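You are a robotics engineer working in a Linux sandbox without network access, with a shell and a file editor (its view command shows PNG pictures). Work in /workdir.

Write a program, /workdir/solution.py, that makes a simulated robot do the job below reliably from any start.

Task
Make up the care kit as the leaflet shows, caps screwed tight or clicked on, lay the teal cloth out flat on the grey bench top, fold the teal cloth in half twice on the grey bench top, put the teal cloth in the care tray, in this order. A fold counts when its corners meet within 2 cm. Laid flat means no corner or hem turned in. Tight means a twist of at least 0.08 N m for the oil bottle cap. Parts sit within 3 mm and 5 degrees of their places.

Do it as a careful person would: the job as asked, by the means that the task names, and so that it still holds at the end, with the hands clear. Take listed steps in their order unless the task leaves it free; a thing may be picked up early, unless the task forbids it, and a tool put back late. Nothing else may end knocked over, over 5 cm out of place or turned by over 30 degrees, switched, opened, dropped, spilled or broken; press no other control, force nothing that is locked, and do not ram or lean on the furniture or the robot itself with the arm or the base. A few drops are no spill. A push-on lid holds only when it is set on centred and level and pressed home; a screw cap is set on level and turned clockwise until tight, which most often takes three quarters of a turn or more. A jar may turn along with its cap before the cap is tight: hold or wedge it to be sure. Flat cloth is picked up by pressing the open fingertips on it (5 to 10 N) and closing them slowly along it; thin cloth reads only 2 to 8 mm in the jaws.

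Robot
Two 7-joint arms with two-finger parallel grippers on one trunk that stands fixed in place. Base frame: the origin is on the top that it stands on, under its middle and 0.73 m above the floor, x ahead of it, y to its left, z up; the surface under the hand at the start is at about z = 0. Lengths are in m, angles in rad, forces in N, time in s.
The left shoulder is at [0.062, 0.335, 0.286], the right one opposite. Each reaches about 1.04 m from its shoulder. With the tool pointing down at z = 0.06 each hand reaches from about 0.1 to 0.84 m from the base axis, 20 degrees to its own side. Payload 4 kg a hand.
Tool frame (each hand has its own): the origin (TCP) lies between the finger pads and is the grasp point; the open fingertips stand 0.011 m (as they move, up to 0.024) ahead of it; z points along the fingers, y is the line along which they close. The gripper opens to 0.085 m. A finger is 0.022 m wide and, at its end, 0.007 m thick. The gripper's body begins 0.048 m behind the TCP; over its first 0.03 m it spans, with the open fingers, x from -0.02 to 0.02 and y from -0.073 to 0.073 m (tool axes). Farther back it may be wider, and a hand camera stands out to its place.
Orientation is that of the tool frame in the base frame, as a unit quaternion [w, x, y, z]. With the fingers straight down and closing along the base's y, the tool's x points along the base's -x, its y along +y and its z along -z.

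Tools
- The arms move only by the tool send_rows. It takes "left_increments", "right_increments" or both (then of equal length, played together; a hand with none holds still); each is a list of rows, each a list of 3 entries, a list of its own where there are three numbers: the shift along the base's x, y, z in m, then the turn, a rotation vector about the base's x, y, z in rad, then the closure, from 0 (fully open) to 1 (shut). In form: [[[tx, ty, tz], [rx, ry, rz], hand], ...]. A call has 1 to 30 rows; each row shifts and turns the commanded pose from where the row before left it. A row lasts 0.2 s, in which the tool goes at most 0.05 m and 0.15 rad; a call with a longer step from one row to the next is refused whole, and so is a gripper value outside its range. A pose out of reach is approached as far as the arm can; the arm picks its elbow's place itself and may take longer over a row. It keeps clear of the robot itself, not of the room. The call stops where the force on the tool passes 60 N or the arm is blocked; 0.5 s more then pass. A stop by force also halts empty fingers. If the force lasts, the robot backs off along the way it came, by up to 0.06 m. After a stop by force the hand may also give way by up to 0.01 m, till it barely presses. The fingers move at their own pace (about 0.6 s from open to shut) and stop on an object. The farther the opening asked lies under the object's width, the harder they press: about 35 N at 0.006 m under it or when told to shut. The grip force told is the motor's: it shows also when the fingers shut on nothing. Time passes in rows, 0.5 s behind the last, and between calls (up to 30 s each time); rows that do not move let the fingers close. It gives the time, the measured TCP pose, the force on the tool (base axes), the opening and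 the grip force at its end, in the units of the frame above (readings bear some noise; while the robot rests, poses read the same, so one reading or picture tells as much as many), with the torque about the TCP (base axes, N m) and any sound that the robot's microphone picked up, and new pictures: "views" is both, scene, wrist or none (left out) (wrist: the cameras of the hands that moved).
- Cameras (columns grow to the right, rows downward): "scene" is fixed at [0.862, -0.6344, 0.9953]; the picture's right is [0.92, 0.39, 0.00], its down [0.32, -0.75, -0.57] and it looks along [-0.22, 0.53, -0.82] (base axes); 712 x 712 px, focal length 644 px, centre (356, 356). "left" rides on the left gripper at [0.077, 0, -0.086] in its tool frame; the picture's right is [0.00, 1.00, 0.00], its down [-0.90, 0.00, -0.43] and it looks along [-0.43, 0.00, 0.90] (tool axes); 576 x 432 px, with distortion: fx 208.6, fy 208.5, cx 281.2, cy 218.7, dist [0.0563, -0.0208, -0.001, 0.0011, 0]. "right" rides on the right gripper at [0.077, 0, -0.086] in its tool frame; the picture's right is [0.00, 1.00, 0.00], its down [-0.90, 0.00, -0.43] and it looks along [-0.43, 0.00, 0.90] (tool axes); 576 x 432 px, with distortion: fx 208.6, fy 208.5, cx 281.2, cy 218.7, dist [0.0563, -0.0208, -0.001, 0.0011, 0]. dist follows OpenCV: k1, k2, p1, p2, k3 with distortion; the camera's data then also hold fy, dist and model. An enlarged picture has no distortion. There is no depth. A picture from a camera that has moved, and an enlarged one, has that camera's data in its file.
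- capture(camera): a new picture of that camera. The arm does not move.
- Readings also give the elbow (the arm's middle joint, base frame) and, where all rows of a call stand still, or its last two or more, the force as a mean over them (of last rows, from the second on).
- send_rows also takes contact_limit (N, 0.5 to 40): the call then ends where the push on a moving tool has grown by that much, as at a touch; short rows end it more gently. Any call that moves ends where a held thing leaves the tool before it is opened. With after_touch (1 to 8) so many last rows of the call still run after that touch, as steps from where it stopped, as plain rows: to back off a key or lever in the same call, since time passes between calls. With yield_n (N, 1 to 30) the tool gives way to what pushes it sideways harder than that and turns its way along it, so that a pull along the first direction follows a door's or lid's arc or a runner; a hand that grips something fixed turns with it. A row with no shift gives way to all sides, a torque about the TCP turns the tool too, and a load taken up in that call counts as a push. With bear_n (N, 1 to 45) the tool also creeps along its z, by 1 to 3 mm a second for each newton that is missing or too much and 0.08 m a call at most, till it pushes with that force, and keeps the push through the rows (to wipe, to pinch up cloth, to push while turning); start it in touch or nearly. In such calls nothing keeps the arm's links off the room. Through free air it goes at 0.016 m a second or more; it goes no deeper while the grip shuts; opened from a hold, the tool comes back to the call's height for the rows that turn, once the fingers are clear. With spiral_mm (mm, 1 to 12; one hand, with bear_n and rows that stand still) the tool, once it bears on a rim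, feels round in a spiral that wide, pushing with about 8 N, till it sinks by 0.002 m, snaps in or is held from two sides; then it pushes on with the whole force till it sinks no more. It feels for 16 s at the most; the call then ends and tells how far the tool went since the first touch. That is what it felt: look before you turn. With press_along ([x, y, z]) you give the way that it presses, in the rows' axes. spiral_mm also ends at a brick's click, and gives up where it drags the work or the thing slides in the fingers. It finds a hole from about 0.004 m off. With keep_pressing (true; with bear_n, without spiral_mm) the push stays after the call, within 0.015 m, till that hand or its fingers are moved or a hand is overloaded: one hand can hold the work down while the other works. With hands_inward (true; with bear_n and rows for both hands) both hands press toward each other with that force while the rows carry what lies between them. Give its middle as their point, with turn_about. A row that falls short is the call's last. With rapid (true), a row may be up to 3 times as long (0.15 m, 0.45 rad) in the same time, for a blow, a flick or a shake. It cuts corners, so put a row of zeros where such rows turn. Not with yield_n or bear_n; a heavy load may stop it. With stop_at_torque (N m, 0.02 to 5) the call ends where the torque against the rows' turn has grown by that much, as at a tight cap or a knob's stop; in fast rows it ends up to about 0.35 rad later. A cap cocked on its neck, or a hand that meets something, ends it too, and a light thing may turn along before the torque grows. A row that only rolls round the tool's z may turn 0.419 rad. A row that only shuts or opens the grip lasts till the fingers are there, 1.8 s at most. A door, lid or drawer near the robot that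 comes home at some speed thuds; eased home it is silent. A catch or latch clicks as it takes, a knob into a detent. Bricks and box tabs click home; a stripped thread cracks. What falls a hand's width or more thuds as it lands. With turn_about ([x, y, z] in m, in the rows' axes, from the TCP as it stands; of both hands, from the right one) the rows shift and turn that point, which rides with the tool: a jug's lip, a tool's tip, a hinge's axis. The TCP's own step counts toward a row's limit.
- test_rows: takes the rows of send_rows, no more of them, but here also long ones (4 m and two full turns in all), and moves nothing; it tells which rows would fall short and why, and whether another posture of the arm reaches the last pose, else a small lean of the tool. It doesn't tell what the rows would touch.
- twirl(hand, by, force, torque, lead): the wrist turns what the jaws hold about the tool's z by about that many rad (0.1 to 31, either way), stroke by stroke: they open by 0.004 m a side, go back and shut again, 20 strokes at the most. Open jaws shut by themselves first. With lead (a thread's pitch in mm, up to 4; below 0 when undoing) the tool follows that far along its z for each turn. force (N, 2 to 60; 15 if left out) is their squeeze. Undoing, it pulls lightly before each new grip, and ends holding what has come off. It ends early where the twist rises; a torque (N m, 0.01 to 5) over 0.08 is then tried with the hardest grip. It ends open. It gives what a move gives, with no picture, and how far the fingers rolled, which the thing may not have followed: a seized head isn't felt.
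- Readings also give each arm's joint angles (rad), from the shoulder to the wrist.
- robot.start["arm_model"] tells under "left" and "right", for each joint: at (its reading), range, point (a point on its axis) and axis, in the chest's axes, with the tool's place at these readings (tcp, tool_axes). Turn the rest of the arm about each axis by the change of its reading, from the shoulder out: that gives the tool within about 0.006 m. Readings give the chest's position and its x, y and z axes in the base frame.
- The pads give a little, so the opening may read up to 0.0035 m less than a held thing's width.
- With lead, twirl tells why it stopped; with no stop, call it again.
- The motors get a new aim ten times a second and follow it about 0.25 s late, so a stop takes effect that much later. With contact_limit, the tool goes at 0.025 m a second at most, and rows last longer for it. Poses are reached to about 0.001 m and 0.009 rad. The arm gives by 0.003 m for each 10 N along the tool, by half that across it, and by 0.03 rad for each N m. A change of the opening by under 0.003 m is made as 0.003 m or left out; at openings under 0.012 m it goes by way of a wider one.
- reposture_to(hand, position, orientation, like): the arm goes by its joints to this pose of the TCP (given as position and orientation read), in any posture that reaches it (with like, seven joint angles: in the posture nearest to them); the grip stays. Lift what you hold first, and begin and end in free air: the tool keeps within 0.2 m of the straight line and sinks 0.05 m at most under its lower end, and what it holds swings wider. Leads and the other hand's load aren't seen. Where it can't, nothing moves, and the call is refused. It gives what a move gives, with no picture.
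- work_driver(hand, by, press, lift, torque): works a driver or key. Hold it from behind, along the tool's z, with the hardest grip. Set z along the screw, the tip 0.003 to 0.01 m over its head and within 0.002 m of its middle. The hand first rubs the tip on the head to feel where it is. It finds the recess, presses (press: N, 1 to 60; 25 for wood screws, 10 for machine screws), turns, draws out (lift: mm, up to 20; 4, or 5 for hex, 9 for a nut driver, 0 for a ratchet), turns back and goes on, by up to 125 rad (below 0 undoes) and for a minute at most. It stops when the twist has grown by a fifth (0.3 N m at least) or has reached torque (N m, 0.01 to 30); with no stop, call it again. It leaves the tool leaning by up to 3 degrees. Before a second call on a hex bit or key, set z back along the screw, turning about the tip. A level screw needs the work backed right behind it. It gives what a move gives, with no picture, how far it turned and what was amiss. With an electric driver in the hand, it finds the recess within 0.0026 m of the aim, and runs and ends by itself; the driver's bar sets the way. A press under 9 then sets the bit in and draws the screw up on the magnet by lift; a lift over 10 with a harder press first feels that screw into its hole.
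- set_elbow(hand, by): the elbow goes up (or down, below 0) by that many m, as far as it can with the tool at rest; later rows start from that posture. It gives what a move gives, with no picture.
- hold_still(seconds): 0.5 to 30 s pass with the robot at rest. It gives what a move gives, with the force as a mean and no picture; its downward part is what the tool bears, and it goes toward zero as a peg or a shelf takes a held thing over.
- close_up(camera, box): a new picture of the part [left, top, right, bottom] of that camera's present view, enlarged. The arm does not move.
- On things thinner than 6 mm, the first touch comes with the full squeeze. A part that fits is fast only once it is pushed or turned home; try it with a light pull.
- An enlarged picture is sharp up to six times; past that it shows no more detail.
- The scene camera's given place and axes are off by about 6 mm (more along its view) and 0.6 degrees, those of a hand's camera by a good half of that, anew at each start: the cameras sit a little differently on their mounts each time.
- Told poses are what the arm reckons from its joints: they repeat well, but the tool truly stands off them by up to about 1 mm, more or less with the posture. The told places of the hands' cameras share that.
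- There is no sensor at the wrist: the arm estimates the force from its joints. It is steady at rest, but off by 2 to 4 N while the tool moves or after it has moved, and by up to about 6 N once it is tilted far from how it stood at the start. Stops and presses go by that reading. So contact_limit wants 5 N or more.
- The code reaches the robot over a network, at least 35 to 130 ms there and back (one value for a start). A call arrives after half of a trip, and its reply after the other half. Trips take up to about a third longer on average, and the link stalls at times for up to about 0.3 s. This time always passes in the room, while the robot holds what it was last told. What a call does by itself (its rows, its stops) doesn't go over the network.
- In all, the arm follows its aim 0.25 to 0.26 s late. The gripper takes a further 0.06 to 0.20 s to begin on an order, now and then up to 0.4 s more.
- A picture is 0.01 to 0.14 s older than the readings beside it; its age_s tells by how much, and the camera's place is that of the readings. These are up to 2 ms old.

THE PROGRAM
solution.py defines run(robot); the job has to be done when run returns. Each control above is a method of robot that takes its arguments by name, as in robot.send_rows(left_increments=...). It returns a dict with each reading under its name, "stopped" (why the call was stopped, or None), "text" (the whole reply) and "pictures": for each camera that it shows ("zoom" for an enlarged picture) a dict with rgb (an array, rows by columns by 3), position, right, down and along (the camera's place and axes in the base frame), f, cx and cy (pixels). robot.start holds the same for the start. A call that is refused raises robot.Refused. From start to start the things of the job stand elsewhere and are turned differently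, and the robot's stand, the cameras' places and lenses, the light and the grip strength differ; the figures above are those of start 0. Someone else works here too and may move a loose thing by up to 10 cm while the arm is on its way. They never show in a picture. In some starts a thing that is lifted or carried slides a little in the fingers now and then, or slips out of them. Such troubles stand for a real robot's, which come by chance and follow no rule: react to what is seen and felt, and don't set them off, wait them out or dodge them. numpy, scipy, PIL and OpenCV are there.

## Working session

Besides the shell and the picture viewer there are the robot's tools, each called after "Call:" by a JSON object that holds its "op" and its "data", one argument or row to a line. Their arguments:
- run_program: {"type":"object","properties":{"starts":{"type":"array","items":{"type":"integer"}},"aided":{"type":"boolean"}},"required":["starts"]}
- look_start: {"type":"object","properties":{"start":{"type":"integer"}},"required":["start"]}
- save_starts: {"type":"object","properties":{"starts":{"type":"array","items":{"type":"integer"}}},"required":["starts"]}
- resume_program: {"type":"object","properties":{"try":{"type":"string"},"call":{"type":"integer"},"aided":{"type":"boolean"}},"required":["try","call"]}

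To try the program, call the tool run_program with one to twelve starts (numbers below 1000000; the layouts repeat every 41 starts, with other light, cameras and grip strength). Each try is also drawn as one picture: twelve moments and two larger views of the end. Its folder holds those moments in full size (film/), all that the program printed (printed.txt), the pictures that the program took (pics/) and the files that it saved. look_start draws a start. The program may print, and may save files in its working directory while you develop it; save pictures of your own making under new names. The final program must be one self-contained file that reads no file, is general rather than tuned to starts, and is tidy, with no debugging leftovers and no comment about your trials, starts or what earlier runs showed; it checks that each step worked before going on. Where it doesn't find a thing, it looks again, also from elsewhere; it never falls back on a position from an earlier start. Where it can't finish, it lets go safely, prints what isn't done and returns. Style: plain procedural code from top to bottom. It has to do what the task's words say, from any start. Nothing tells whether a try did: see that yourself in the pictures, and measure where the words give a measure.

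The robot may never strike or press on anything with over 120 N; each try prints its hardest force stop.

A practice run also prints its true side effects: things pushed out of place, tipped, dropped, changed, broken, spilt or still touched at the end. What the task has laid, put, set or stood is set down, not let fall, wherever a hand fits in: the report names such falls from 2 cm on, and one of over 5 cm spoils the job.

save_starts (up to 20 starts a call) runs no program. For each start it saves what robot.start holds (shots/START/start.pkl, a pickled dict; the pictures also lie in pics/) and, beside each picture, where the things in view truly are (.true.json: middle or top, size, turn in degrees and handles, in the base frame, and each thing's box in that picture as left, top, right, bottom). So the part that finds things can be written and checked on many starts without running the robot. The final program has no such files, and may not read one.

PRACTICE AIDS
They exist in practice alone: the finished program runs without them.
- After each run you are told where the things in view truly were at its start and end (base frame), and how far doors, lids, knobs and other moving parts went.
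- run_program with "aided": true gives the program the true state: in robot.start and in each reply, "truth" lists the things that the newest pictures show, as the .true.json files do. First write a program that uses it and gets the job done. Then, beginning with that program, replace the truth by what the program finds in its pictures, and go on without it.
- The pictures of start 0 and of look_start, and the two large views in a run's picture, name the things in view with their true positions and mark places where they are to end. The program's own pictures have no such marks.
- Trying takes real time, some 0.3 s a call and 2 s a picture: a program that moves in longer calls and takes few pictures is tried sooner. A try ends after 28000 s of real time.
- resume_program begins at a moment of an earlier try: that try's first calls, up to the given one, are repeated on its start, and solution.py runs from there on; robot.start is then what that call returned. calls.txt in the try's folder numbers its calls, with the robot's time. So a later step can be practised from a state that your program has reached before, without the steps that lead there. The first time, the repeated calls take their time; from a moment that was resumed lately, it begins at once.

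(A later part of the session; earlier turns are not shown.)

```bash
cd /workdir && wc -l src/*.py && cat src/a_core.py && cat src/d_fold.py
```

```text
   304 src/a_core.py
   121 src/b_sight.py
   305 src/b_things.py
   466 src/bb_kit.py
   514 src/c_cloth.py
   332 src/d_fold.py
    24 src/e_run.py
    92 src/z_dev.py
  2158 total
import itertools

import numpy as np
import cv2
from scipy import ndimage
from scipy.optimize import least_squares
from scipy.spatial.transform import Rotation

HANDS = ("left", "right")
EX, EY, EZ = np.eye(3)
OPEN = 0.085
SIDE_OF = {"left": 1, "right": -1}
S = {}


class Failed(Exception):
    """A step could not be done."""


# ---------------------------------------------------------------- geometry

def vec(*a):
    return np.array(a, float)


def norm(v):
    return float(np.linalg.norm(v))


def unit(v):
    return np.asarray(v, float) / max(norm(v), 1e-12)


def rot(v):
    return cv2.Rodrigues(np.array(v, float))[0]


def rotvec(R):
    return Rotation.from_matrix(R).as_rotvec()


def wrap(a):
    return (a + np.pi) % (2 * np.pi) - np.pi


def heading(a):
    return vec(np.cos(a), np.sin(a), 0)


def bearing(v):
    return float(np.arctan2(v[1], v[0]))


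def at(p, z):
    return vec(p[0], p[1], z)


def frame(z, y):
    """Axes (as columns) with the given z and with y as near to the given one as can be."""
    z = unit(z)
    x = unit(np.cross(y, z))
    return np.column_stack([x, np.cross(z, x), z])


def down(yaw, lean=0.0):
    """Tool pointing down, its camera looking along the heading yaw; lean swings the fingers that way."""
    return frame(-EZ * np.cos(lean) + heading(yaw) * np.sin(lean), heading(yaw + np.pi / 2))


def yaw_of(R):
    return bearing(R[:, 1]) - np.pi / 2


# ---------------------------------------------------------------- motion

def note(reply):
    """Keeps the readings of a reply, and what was heard."""
    S["heard"] += " ".join(line for line in reply.get("text", "").split("\n") if line.startswith("heard"))
    for h in HANDS:
        if h + "_position" in reply:
            w, x, y, z = reply[h + "_orientation"]
            S[h].update(p=vec(*reply[h + "_position"]), R=Rotation.from_quat([x, y, z, w]).as_matrix(),
                        gap=reply[h + "_finger_gap"], force=vec(*reply[h + "_contact_force"]),
                        q=vec(*reply[h + "_joint angles"]), squeeze=reply[h + "_grip_force"], elbow=vec(*reply[h + "_elbow"]))
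    return reply


def resync(h):
    """Takes the measured pose as the commanded one."""
    S[h].update(aim=S[h]["p"].copy(), aim_R=S[h]["R"].copy())


def begin(robot):
    S.update(robot=robot, first=robot.start, left={}, right={}, scene={}, things={}, placed=[], held=None, heard="")
    note(robot.start)
    for h in HANDS:
        S[h]["grip"] = closure(S[h]["gap"])
        resync(h)


def closure(gap):
    return float(np.clip(1 - gap / OPEN, 0, 1))


def reach_of_tips(gap):
    """How far the fingertips stand ahead of the TCP."""
    return 0.024 - 0.013 * (gap / OPEN) ** 2.6


def shoulder(h):
    return vec(0.06, 0.33 * SIDE_OF[h], 0.286)


def turn_between(h, p0, R0, roll, p1, R1):
    """Splits a turn into a swing of the tool's z and a roll round it that the last wrist joint allows."""
    axis = np.cross(R0[:, 2], R1[:, 2])
    swing = unit(axis) * np.arctan2(norm(axis), R0[:, 2] @ R1[:, 2])
    twist = float(rotvec((rot(swing) @ R0).T @ R1)[2])
    swept = wrap(bearing(p1 - 0.31 * R1[:, 2] - shoulder(h)) - bearing(p0 - 0.31 * R0[:, 2] - shoulder(h)))
    ends = [(roll + SIDE_OF[h] * (t + swept), t) for t in (twist, twist - 2 * np.pi, twist + 2 * np.pi)]
    end, twist = min(ends, key=lambda e: 20 * max(0, abs(e[0]) - 3.0) + abs(e[1]))
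    return swing, twist, end


def roll_along(h, poses):
    """The largest angle of the last wrist joint, and all its turning, on a way through these poses."""
    p, R, roll = S[h]["aim"], S[h]["aim_R"], S[h]["q"][6]
    most, turns = 0.0, []
    for p1, R1 in poses:
        _, twist, roll = turn_between(h, p, R, roll, p1, R1)
        p, R, most = p1, R1, max(most, abs(roll))
        turns.append(abs(twist))
    return most, turns


def arm_span(h, p, R):
    """From the shoulder to the wrist."""
    return norm(p - 0.31 * R[:, 2] - shoulder(h))


def leaned(h, p, R, axis=None, span=0.69):
    """The axes R, leaned no more than it takes to reach p with a bent elbow."""
    if axis is None:
        axis = unit(np.cross(p - shoulder(h), EZ))
    options = [rot(axis * a) @ R for a in sorted(np.radians(np.arange(-40, 41, 2)), key=abs)]
    return min(options, key=lambda option: max(arm_span(h, p, option), span))


def rows_for(legs, coarse=False):
    """Poses for legs such as {"left": (position, axes, gap), "speed": m a second}; None keeps what is.

    With "direct" a hand rolls the short way whatever its wrist's angle; with "ease" its fingers move by degrees.
    """
    hands = [h for h in HANDS if any(h in leg for leg in legs)]
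    state = {h: [S[h]["aim"], S[h]["aim_R"], S[h]["grip"], S[h]["q"][6]] for h in hands}
    poses = {h: [] for h in hands}
    for leg in legs:
        parts, n = {}, leg.get("rows", 1)
        for h in hands:
            p0, R0, g0, roll = state[h]
            p1, R1, gap = (tuple(leg.get(h, ())) + (None,) * 3)[:3]
            p1, R1 = (p0 if p1 is None else vec(*p1)), (R0 if R1 is None else R1)
            g1 = g0 if gap is None else closure(gap)
            swing, twist, roll = turn_between(h, p0, R0, 0.0 if leg.get("direct") else roll, p1, R1)
            n = max(n, norm(p1 - p0) / (0.2 * leg.get("speed", 0.24)), np.hypot(norm(swing), twist) / 0.147)
            parts[h], state[h] = (p0, p1, R0, swing, twist, g0, g1), [p1, R1, g1, roll]
        n = int(np.ceil(min(n / 6, 4) if coarse else n - 1e-6))
        for h, (p0, p1, R0, swing, twist, g0, g1) in parts.items():
            for t in np.arange(1, n + 1) / n:
                g = g0 + t * (g1 - g0) if leg.get("ease") else g1
                poses[h].append((p0 + t * (p1 - p0), rot(t * swing) @ R0 @ rot(EZ * t * twist), g))
    return poses


def increments(poses):
    rows = {}
    for h, path in poses.items():
        before = [(S[h]["aim"], S[h]["aim_R"], 0)] + path
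        rows[h + "_increments"] = [[(p - p0).tolist(), rotvec(R @ R0.T).tolist(), float(np.clip(g, 0, 1))]
                                   for (p0, R0, _), (p, R, g) in zip(before, path)]
    return rows


def reachable(*legs):
    try:
        text = S["robot"].test_rows(**increments(rows_for(legs, coarse=True)))["text"]
    except S["robot"].Refused as refusal:
        text = "fall short " + str(refusal)
    trace("test", text)
    return "fall short" not in text


def miss(h):
    """How far the hand is from its commanded pose, a turn counting as the way it makes 0.15 m off."""
    return max(norm(S[h]["p"] - S[h]["aim"]), 0.15 * norm(rotvec(S[h]["R"] @ S[h]["aim_R"].T)))


def move(*legs, **options):
    """Plays the legs one after the other; gives the last reply, with "done" if nothing stopped them."""
    poses = rows_for(legs)
    count = len(next(iter(poses.values())))
    for first in range(0, count, 30):
        part = {h: path[first:first + 30] for h, path in poses.items()}
        reply = note(S["robot"].send_rows(**increments(part), **options))
        for h, path in part.items():
            S[h].update(zip(("aim", "aim_R", "grip"), path[-1]))
        if not reply["stopped"] and "bear_n" not in options and max(map(miss, part)) > 0.003:
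            reply = note(S["robot"].send_rows(**increments({h: path[-1:] for h, path in part.items()})))
        reply["done"] = not reply["stopped"] and ("bear_n" in options or max(map(miss, part)) < 0.014)
        trace("move", reply, poses)
        for h in part:
            if reply["stopped"] or "bear_n" in options or (miss(h) > 0.002 and norm(S[h]["force"]) < 8):
                resync(h)
        if not reply["done"]:
            break
    return reply


def done(reply):
    return reply["done"]


def go(h, p=None, R=None, gap=None, speed=0.24, **options):
    return move({h: (p, R, gap), "speed": speed}, **options)


# ---------------------------------------------------------------- pictures

def view_of(camera, pic):
    """A picture with its camera's place, corrected by what is known of the mount."""
    v = dict(rgb=pic["rgb"], camera=camera, f=pic["f"], fy=pic.get("fy", pic["f"]), cx=pic["cx"], cy=pic["cy"],
             dist=pic.get("dist"), told_p=vec(*pic["position"]),
             told_R=Rotation.from_matrix(np.column_stack([pic["right"], pic["down"], pic["along"]])).as_matrix())
    if camera in HANDS:
        v.update(tcp=S[camera]["p"].copy(), tool=S[camera]["R"].copy(), gap=S[camera]["gap"])
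    return mounted(v, S[camera].get("mount", np.zeros(6)))


def mounted(v, mount):
    return dict(v, p=v["told_p"] + v["told_R"] @ mount[:3], R=v["told_R"] @ rot(mount[3:]))


def project(v, points):
    q = (np.asarray(points, float) - v["p"]) @ v["R"]
    z = np.maximum(q[..., 2], 1e-3)
    x, y = q[..., 0] / z, q[..., 1] / z
    if v["dist"] is not None:
        k1, k2, p1, p2, _ = v["dist"]
        r2 = np.minimum(x * x + y * y, 3.0)
        s = 1 + k1 * r2 + k2 * r2 * r2
        x, y = x * s + 2 * p1 * x * y + p2 * (r2 + 2 * x * x), y * s + p1 * (r2 + 2 * y * y) + 2 * p2 * x * y
    return np.stack([v["f"] * x + v["cx"] - 0.5, v["fy"] * y + v["cy"] - 0.5], -1)


def ray(v, pixel):
    return unit(v["R"] @ vec((pixel[0] + 0.5 - v["cx"]) / v["f"], (pixel[1] + 0.5 - v["cy"]) / v["fy"], 1))


def camera_now(camera):
    """The camera's whole view as it stands now, without a picture."""
    first = S["first"]
    v = view_of(camera, first["pictures"][camera])
    if camera in HANDS:
        w, x, y, z = first[camera + "_orientation"]
        turn = S[camera]["R"] @ Rotation.from_quat([x, y, z, w]).as_matrix().T
        v["told_p"] = S[camera]["p"] + turn @ (v["told_p"] - vec(*first[camera + "_position"]))
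        v["told_R"] = turn @ v["told_R"]
    return mounted(v, np.zeros(6))


def snap(camera, centre, radius, height=None):
    """An enlarged picture of a ball round centre, or of a drum of that half height."""
    v = camera_now(camera)
    if height is None:
        across = frame(centre - v["p"], v["R"][:, 1])
        rim = [centre + radius * across @ heading(a) for a in np.arange(12) * np.pi / 6]
    else:
        rim = [centre + radius * heading(a) + EZ * z for a in np.arange(12) * np.pi / 6 for z in (-height, height)]
    uv = project(v, rim)
    size = vec(v["rgb"].shape[1], v["rgb"].shape[0])
    low, high = np.clip(uv.min(0), 0, size), np.clip(uv.max(0), 0, size)
    half = np.minimum(np.maximum((high - low) / 2, size / 12), size / 2)
    middle = np.clip((low + high) / 2, half, size - half)
    box = [int(round(b)) for b in (*(middle - half), *(middle + half))]
    reply = note(S["robot"].close_up(camera=camera, box=box))
    v = view_of(camera, reply["pictures"]["zoom"])
    trace("snap", reply, v)
    return v


def hand_for_eye(h, eye, R):
    """Where the TCP has to be for the hand's camera to be at eye."""
    return vec(*eye) - R @ vec(0.077, 0, -0.086)


def plan_view(v, centre, half, z=0.0, pitch=0.001, image=None):
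    """The picture redrawn on the level z: rows run along x, columns along y. Also gives what was in view."""
    n = int(round(2 * half / pitch))
    steps = (np.arange(n) + 0.5) * pitch - half
    x, y = np.meshgrid(centre[0] + steps, centre[1] + steps, indexing="ij")
    uv = project(v, np.stack([x, y, np.full_like(x, z)], -1)).astype(np.float32)
    image = v["rgb"] if image is None else image
    seen = cv2.remap(np.ones(image.shape[:2], np.uint8), uv[..., 0], uv[..., 1], cv2.INTER_NEAREST) > 0
    return cv2.remap(image, uv[..., 0], uv[..., 1], cv2.INTER_LINEAR), seen


# ---------------------------------------------------------------- folding and stowing the cloth

OVERHANG = {1: vec(0.016, 0.019), 2: vec(0.017, 0.022), 4: vec(0.019, 0.027)}
BITE, SLANT, ROLL, SCOOP_GAP = vec(0.018, 0.022), vec(0.62, 0.8), 0.2, 0.06
SIDES = np.array([[1], [-1]])
ROLLS = vec(0, np.pi)


def corners_from(P, ahead):
    """The outline's near corners and its far ones, each left and right."""
    K = four_sides(P)[0]
    K = np.roll(K, 2 - np.argmax((K + np.roll(K, 1, 0)) @ ahead), 0)
    outs = [unit(unit(K[k] - K[k - 1]) + unit(K[k] - K[k - 3])) for k in range(4)]
    C = np.array([P[np.argmax(P @ out)] + 0.002 * out for out in outs])
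    return C[[3, 0]], C[[2, 1]]


def slide(far, goal, marks, gap):
    """Presses on the cloth and draws it till the side with these corners runs along y, with its middle at goal.

    marks: for each hand, how far behind that side and how far to the left it presses.
    """
    ahead = unit(np.cross(far[0] - far[1], EZ))
    turn, depth = -bearing(ahead), np.mean([back for back, _ in marks.values()])
    first, last = far.mean(0) - depth * ahead, goal - depth * EX
    arms = {h: rot(-EZ * turn) @ vec(depth - back, left, 0) for h, (back, left) in marks.items()}
    closing = arms.get("left", np.cross(EZ, ahead))
    yaws = {h: easy_yaw(h, first + arm, closing, turn, last + rot(EZ * turn) @ arm, 0.1 * EX) for h, arm in arms.items()}

    def poses(t):
        outs = {h: rot(EZ * t * turn) @ arm for h, arm in arms.items()}
        return {h: tips_at(h, first + t * (last - first) + out + 0.003 * EZ, yaws[h] + t * turn, gap,
                           making_way(h, unit(out), yaws[h] + t * turn)) for h, out in outs.items()}
    trace("SLIDE", np.degrees(turn), first, last, [(fits(poses(t)), len(marks) > 1 and arms_apart(poses(t)), lean_of(poses(t))) for t in (0, 0.5, 1)], np.degrees(list(yaws.values())))
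    if not fits(poses(0)) or "left" not in marks and not done(go("left", vec(0.45, 0.4, 0.33))):
        return False
    if done(move(*way_onto(poses(0)))):
        move({"rows": 3}, *[{**poses(t), "speed": 0.075} for t in (0.25, 0.5, 0.75, 1)], {"rows": 1}, bear_n=5)
    lift_off(marks)
    return True


def from_the_side(h, p, slant, roll, gap=0.0, way=EX):
    """The pose of a hand that comes in from its side at a slant, rolled about its axis, with its lower fingertip at p.

    It leans as far as the reach needs, and as it takes to keep the left arm above the leaflet.
    """
    out = SIDE_OF[h] * np.cross(EZ, way)
    z, up = -out * np.sin(slant) - EZ * np.cos(slant), EZ * np.sin(slant) - out * np.cos(slant)
    x = way * np.cos(roll) + up * np.sin(roll)
    for lean in np.arange(0, 0.5, 0.01):
        R = rot(lean * unit(np.cross(z, EX))) @ np.column_stack([x, np.cross(z, x), z])
        tcp = p + np.sign(R[2, 1]) * R[:, 1] * gap / 2 - reach_of_tips(gap) * R[:, 2]
        if arm_span(h, tcp, R) < min(0.697, 0.523 + 0.58 * (tcp - 0.31 * R[:, 2])[2] + (h == "right")):
            break
    return tcp, R, gap


def both(points, slant, rolls, gap=0.0, speed=0.12, way=EX):
    """A leg that brings the lower fingertips of the left and the right hand to these points."""
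    each = zip(HANDS, points, slant * np.ones(2), rolls * np.ones(2))
    return {"speed": speed, "direct": True, **{h: from_the_side(h, p, s, roll, gap, way) for h, p, s, roll in each}}


def points_of(h, legs):
    return np.array([leg[h][0] + hand_points(leg[h][2]) @ leg[h][1].T for leg in legs])


def folding(first, last, layers):
    """Legs that take the fingertips over in an arc, and legs that then let go and draw the fingers out.

    A lower arc would drag the cloth along; a higher one would roll the fold past the middle.
    """
    shares, rolls = (0.09, 0.25, 0.41, 0.52, 0.63, 0.79, 0.92, 0.985, 1), (0.6, 1.1, 1.4, 1.6, 1.8, 2.13, 2.5, 2.77, 2.85)
    heights = ((35, 79, 112, 119, 106, 75, 38, 11, 0), (40, 91, 119, 123, 114, 88, 48, 15, 0))[layers - 1]
    over = [both(first + t * (last - first) + height / 1000 * (EZ - 0.03 * EY * SIDES),
                 np.interp(t, (0, 0.25, 0.7, 1), (0.75, 1.05, 1.05, 0.65)), ROLLS + roll) for t, height, roll in zip(shares, heights, rolls)]
    out = [both(last + aside * EY * SIDES + z * EZ, 0.65, ROLLS + rolls[-1], 0.008 + 0.012 * layers, speed)
           for aside, z, speed in (*[(0, 0, 0.12)] * 3, (0.035, 0.003, 0.06), (0.035, 0.09, 0.2))]
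    return over, out


def left_limit():
    """How far to the left the cloth may lie, for the left hand to have room beside the tray as it folds."""
    def clearance(y):
        over, out = folding(*(vec(x, y - 0.02, 0.01) * np.ones((2, 1)) for x in (EDGE + 0.015, EDGE + 0.015 - CLOTH)), 2)
        return min(0.006, room(np.vstack(points_of("left", over + out)), ["bench"]))
    return max(min(0.06, free_middle()[1] + 0.16) - np.arange(0, 0.09, 0.01), key=clearance)


def over_the_edge(P, ahead, layers, lengths):
    """Slides the cloth till the side that faces ahead just overhangs the bench's front edge.

    Gives its near corners then and its far ones, or None if it won't go there.
    """
    limit, over = left_limit(), OVERHANG[layers]
    for go_round in range(6):
        near, far = corners_from(P, ahead)
        far = np.array([b + np.clip(length - norm(b - a), 0, 0.014) * unit(b - a) for a, b, length in zip(near, far, lengths)])
        excess, goal = far[:, 0] - EDGE - over, vec(EDGE + over.mean(), limit - norm(far[0] - far[1]) / 2, 0)
        trace("EDGE", goal, near, far, excess)
        if ahead[0] > 0.9 and -0.04 < far[0, 1] - limit < 0.01:
            if -0.0035 - 0.0005 * go_round < excess.min() and excess.max() < 0.004 + 0.0015 * go_round:
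                rim = P[abs(P[:, 0] - EDGE + 0.005) < 0.01, 1]
                return near, np.column_stack([far[:, 0], (rim.max(), rim.min()), (0, 0)])
            goal[1] = far[:, 1].mean()
        back = 0.065 if excess.mean() < 0 else lengths.mean() - 0.065
        far -= np.outer(over - over.mean(), unit((far - near).sum(0)))
        if layers == 1:
            slid = slide(far, goal, dict(left=(back, 0.122), right=(back, -0.122)), 0.0)
        elif layers == 2 and abs(bearing((far - near).sum(0))) > 0.25:
            goal = vec(free_middle()[0] + CLOTH / 2, max(goal[1], -0.02), 0)
            slid = slide(far, goal, dict(right=(0.055, 0), left=(0.238, 0)), 0.06)
        else:
            slid = slide(far, goal, dict(right=(back, 0)), OPEN)
        if not slid:
            break
        P, ahead = look_at_cloth(goal - EX * lengths.mean() / 2), EX
        show(P, [], "slid%d" % layers)
    return None


def scooping(points, rolls):
    """Legs that set the hands down beside the corners, legs that scoop these up as the hands shut, and legs that back out."""
    def leg(aside, z, gap=SCOOP_GAP, speed=0.05):
        return both(points + (aside * SIDES.T).T * EY + np.outer(z * np.ones(2), EZ), SLANT, rolls + ROLL, gap, speed)
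    entry, deep = BITE * (1 - np.sin(SLANT)), vec(-0.023, -0.031)
    beside = [both(points + vec(-0.06, 0, 0.18) + 0.1 * EY * SIDES, SLANT, 1.25 * rolls + ROLL, SCOOP_GAP, 0.24),
              leg(0.05, 0.04, speed=0.2), leg(0.05, deep, speed=0.09)]
    under = [leg(entry, deep, speed=0.06), leg(entry, -0.003 - BITE * np.cos(SLANT)), leg(0, 0, speed=0.04)]
    shut = [leg(0, 0, gap) for gap in (*np.linspace(SCOOP_GAP, 0.015, 6)[1:], 0)]
    return beside, under + shut, [leg(0.05, -0.004, 0.04), *beside[1::-1]]


def take_corners(far, rolls, thickness):
    """Takes the overhanging corners by their faces: a finger slips in under each and lifts it as the hand shuts.

    Gives the places of these fingertips; or None, with both hands empty and clear, if the right one holds less than thickness.
    """
    points = np.column_stack([EDGE + vec(0.0155, 0.0175), far[:, 1] - BITE * SIDES[:, 0], (0.003, 0.003)])
    beside, scoop, out = scooping(points, rolls)
    trace("CLAMP", points, [arm_span(h, *beside[2][h][:2]) for h in HANDS])
    taken = done(move(*beside[:2]))
    if taken:
        raise_elbow()
        taken = done(move(beside[2], {}))
        trace("ELBOW", S["left"]["elbow"], S["left"]["force"], S["right"]["force"])
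    for h in HANDS[::-1]:
        steps = [{h: leg[h], "speed": leg["speed"]} for leg in scoop]
        taken = taken and done(move(*steps, {"rows": 3})) and holds(h) and S["right"]["gap"] > thickness
    trace("GAPS", [S[h]["gap"] for h in HANDS], [S[h]["force"] for h in HANDS])
    trace("stage", "clamped", points.mean(0), np.ptp(points[:, 1]) / 2 + 0.06)
    if taken:
        return points
    move({**{h: (None, None, 0.04) for h in HANDS}, "rows": 3}, *out)
    return None


def at_the_corners(P, ahead, layers, rolls, thickness=0.0):
    """Brings the side that faces ahead over the edge and takes its corners; gives the near ones, these and the fingertips."""
    lengths = np.linalg.norm(np.subtract(*corners_from(P, ahead)), axis=1) - 0.002
    for _ in range(3):
        corners = over_the_edge(P, ahead, layers, lengths)
        if corners is None:
            break
        points = take_corners(corners[1], rolls, thickness)
        if points is not None:
            return *corners, points
        P, ahead = look_at_cloth(corners[1].mean(0) - EX * lengths.mean() / 2), EX
        show(P, [], "missed")
    return None


def carry(legs):
    """Plays legs with the cloth in both hands, and tells whether they still have it."""
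    return done(move(*legs)) and all(map(holds, HANDS))


def near_corners(near):
    """The corners that still lie on the bench, as the left hand sees them in the middle of a fold; the scoop draws them along."""
    P = outline(snap("left", near.mean(0), np.ptp(near[:, 1]) / 2 + 0.05, 0.0), near.mean(0), 0.003)
    if P is None:
        return near
    outs = (SIDES * EY - EX) / np.sqrt(2)
    seen = np.array([P[np.argmax(P @ out - (np.linalg.norm(P - p, axis=1) > 0.04))] + 0.002 * out for p, out in zip(near, outs)])
    trace("NEAR", seen, seen - near)
    return np.where(np.linalg.norm(seen - near, axis=1, keepdims=True) < 0.025, seen, near)


def fanning(v, K, k, z):
    """How far the top layer's hems, which show as sharp lines, lie inside the outline beside its corner k."""
    sides, depths, insets = (unit(K[k - 1] - K[k]), unit(K[k - 3] - K[k])), np.arange(-0.012, 0.035, 0.0005)[:, None], []
    for across, along in (sides, sides[::-1]):
        patch = at(K[k], z) + depths[:, None] * across + np.arange(0.016, 0.04, 0.0005)[:, None] * along
        uv = project(v, patch).astype(np.float32)
        green, cloth = (cv2.remap(image, uv[..., 0], uv[..., 1], cv2.INTER_LINEAR)
                        for image in (v["rgb"][..., 1].astype(np.float32), tinted(v, "cloth")))
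        step = abs(ndimage.gaussian_filter(np.log(green + 2), (1.3, 3), order=(1, 0)))
        lines = (step > 0.026) & (step == ndimage.maximum_filter1d(step, 7, axis=0))
        insets.append(np.median(np.where(lines, depths, -1).max(0) - depths[np.argmax(cloth > 0.5, 0), 0]))
    return max(insets)


def lies_folded(P, length, loose, z, slack):
    """Whether the cloth is a clean oblong of this length, with its layers together at the corners nearest the points loose."""
    K, stray = four_sides(P)
    over = np.sort(sides_of(K)) - (CLOTH / 2, CLOTH / 2, length, length)
    v = snap("left", P.mean(0), 0.6 * length + 0.03, 0.0)
    fan = max(fanning(v, K, np.argmin(np.linalg.norm(K - p, axis=1)), z) for p in loose)
    trace("FOLDED", spread(P), over, stray, fan)
    return -0.019 - slack < over.min() and over.max() < 0.013 + slack and max(stray, fan) < 0.0115 + slack


def fold(P, ahead, layers, slack):
    """Folds the side that faces ahead over onto the opposite one; gives the outline then, or None unless the corners meet."""
    taken = at_the_corners(P, ahead, layers, ROLLS)
    if not taken:
        return None
    near, far, first = taken
    offset = (far - first) * (1, -1, 0) + ((0.008, 0.008, 0.013), (0.006, 0.006, 0.015))[layers - 1] - 0.001 * EY * SIDES
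    over, out = folding(first, near + offset, layers)
    trace("FOLD", first, near + offset, [room(np.vstack(points_of(h, over + out)), ["bench"]) for h in HANDS])
    if carry(over[:4] + [{"rows": 2}]):
        near = near_corners(near)
        trace("stage", "hang", (first + near).mean(0) / 2 + 0.05 * EZ, 0.2)
        over, out = folding(first, near + offset, layers)
    if not done(move(*over[4:])):
        move(over[-1], contact_limit=15)
    trace("stage", "laid", near.mean(0) + 0.05 * EX, 0.2)
    move(*out)
    S["trailing"] = -EX
    P = look_at_cloth()
    show(P, [], "fold%d" % layers)
    overshoot = near[1, 0] - corners_from(P, EX)[0][1, 0]
    trace("OVERSHOOT", overshoot)
    return P if lies_folded(P, CLOTH / layers, near[layers - 1:], 0.003, slack) and overshoot < 0.013 + slack else None


def ways_in(reach, half):
    """Legs that lay the folded cloth, which hangs so far from the hands, into the tray's compartment; the easiest first."""
    (c, R), ways = S["tray"], []
    path = ((reach - 0.04, reach + 0.11, 1.45, 0.0), (reach + 0.006, reach + 0.035, 1.45, 0.0), (reach - 0.015, reach - 0.02, 1.2, 0.0),
            (0.045, 0.04, 0.8, 0.0), (0.012, 0.012, 0.45, 0.0), (0, 0, 0.3, 0.0), (0, 0, 0.3, 0.03))
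    for way, shy, *slants in itertools.product((R[:, 0], R[:, 1], -R[:, 0], -R[:, 1]), (0, 0.012), *[(0.65, 0.55, 0.42, 0.3)] * 2):
        if -2.1 < bearing(way) < 1.2:
            ends = c + R @ vec(0, -0.036 - shy, 0.02) + (reach - CLOTH / 4 - 0.004) * way + half * SIDES * np.cross(EZ, way)
            legs = [hanging(ends - back * way + z * EZ, np.maximum(slants, 0.55 * roll), roll, gap, way) for back, z, roll, gap in path]
            hands = [points_of(h, legs[1:]) for h in HANDS]
            apart = np.linalg.norm(hands[0][2:, :, None] - hands[1][[2, 3, 4, 4], None], axis=3).min()
            clear, span = room(np.vstack(hands).reshape(-1, 3)), max(arm_span(h, *legs[-1][h][:2]) for h in HANDS)
            cost = sum(abs(legs[-1][h][1][:, 2] @ way) for h in HANDS) + 0.5 * abs(bearing(way)) - sum(slants) + 80 * shy
            ways.append((cost + 500 * max(0, 0.003 - clear) + 200 * max(0, 0.012 - apart) + 50 * max(0, span - 0.69), legs[:-1]))
            trace("way", ways[-1][0], slants, bearing(way), shy, clear, apart)
    trace("waysin")
    return [legs for _, legs in sorted(ways, key=lambda way: way[0])]


def hanging(points, slant, roll, gap=0.0, way=EX):
    """As both, with the hands a little closer the more the cloth hangs from them, so that they don't pull against each other."""
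    return both(points - 0.003 * np.sin(roll - 0.3) * SIDES * np.cross(EZ, way), slant, roll, gap, 0.14, way)


def withdraw(h):
    """Raises a hand's upper finger, draws the hand back along its fingers and lifts it."""
    R = S[h]["aim_R"]
    p = S[h]["aim"] + 0.015 * np.sign(R[2, 1]) * R[:, 1]
    out, up = p - 0.04 * R[:, 2], p - 0.05 * R[:, 2] + 0.1 * EZ
    move({h: (p, None, 0.03)}, {"rows": 3}, {h: (out, leaned(h, out, R, span=0.7)), "speed": 0.06}, {h: (up, leaned(h, up, R))})


def stow(slack):
    """Lifts the folded cloth by two corners, one of them with all its loose ends, and lays it into the tray; checks it there."""
    if not any(find_tray(look_over_goods(shift)) for shift in (0, -0.16, 0.08)):
        raise Failed("the tray was not found")
    taken = at_the_corners(look_at_cloth(), -EY, 4, 0, 0.00265 - 0.1 * slack)
    if not taken:
        return False
    near, _, first = taken
    lift = [hanging(first - back * EX + z * EZ, slant, roll)
            for back, z, slant, roll in ((0.02, 0.035, 0.7, 0.8), (0.08, 0.11, 0.8, 1.3), (0.11, 0.18, 0.8, 1.45), (0.13, 0.25, 0.8, 1.45))]
    options = ways_in((first - near)[:, 0].mean(), norm(first[0] - first[1]) / 2 - 0.002)
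    legs = next((legs for legs in options[:6] if reachable(*lift[1::2], *legs[1::2])), options[0])
    if not (carry(lift) and carry(legs[:2] + [{"rows": 3}])):
        any(done(move(lift[-1], lift[1], both(first - 0.2 * EX + 0.015 * EZ, SLANT, ROLL))) for _ in range(3))
        for h in HANDS:
            withdraw(h)
        return False
    trace("stage", "hang", S["tray"][0] + 0.07 * EZ, 0.18)
    if not done(move(*legs[2:])):
        move(legs[-1], contact_limit=10)
    trace("stage", "laid", S["tray"][0], 0.16)
    loose = at(tips("right"), 0)
    for h in HANDS:
        withdraw(h)
    P = look_at_cloth(loose + 0.5 * (S["tray"][0] - loose), 0.012)
    show(P, [], "stowed")
    P = pat(P, loose)
    show(P, [], "end")
    inside = all(map(in_compartment, 0.92 * P[::10] + 0.08 * P.mean(0)))
    return lies_folded(P, CLOTH / 2, [loose], 0.012, slack + 0.001) and inside


def pat(P, loose):
    """Presses the loose corners in the tray together with a fingertip; gives the outline then."""
    corner = P[np.argmax(P @ unit(loose - P.mean(0)))]
    p = at(corner + 0.014 * unit(P.mean(0) - corner), 0.03)
    for h, turn in itertools.product(HANDS, (0, np.pi / 2)):
        poses = {h: tips_at(h, p, easy_yaw(h, p, rot(EZ * turn) @ S["tray"][1][:, 0]))}
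        if fits({h: (poses[h][0] - 0.02 * EZ, *poses[h][1:])}):
            trace("PAT", h, p, lean_of(poses))
            if h == "right":
                go("left", vec(0.4, 0.6, 0.33))
            if done(move(*way_onto(poses), {h: (poses[h][0] - 0.015 * EZ,), "speed": 0.05})):
                move({h: (), "rows": 5}, bear_n=6, press_along=[0, 0, -1])
            lift_off([h])
            break
    return look_at_cloth(P.mean(0), 0.012)


def put_cloth_away():
    """Lays the cloth flat, folds it twice and stows it; begins anew where a step comes out amiss."""
    S["trailing"] = EY
    for slack in (0, 0, 0.002, 0.004, 0.01):
        P = open_cloth()
        show(P, [], "flat")
        P = fold(P, EX, 1, slack)
        P = None if P is None else fold(P, -EY, 2, slack)
        if P is not None and stow(slack):
            return
    raise Failed("the cloth does not lie neatly folded in the tray")
```

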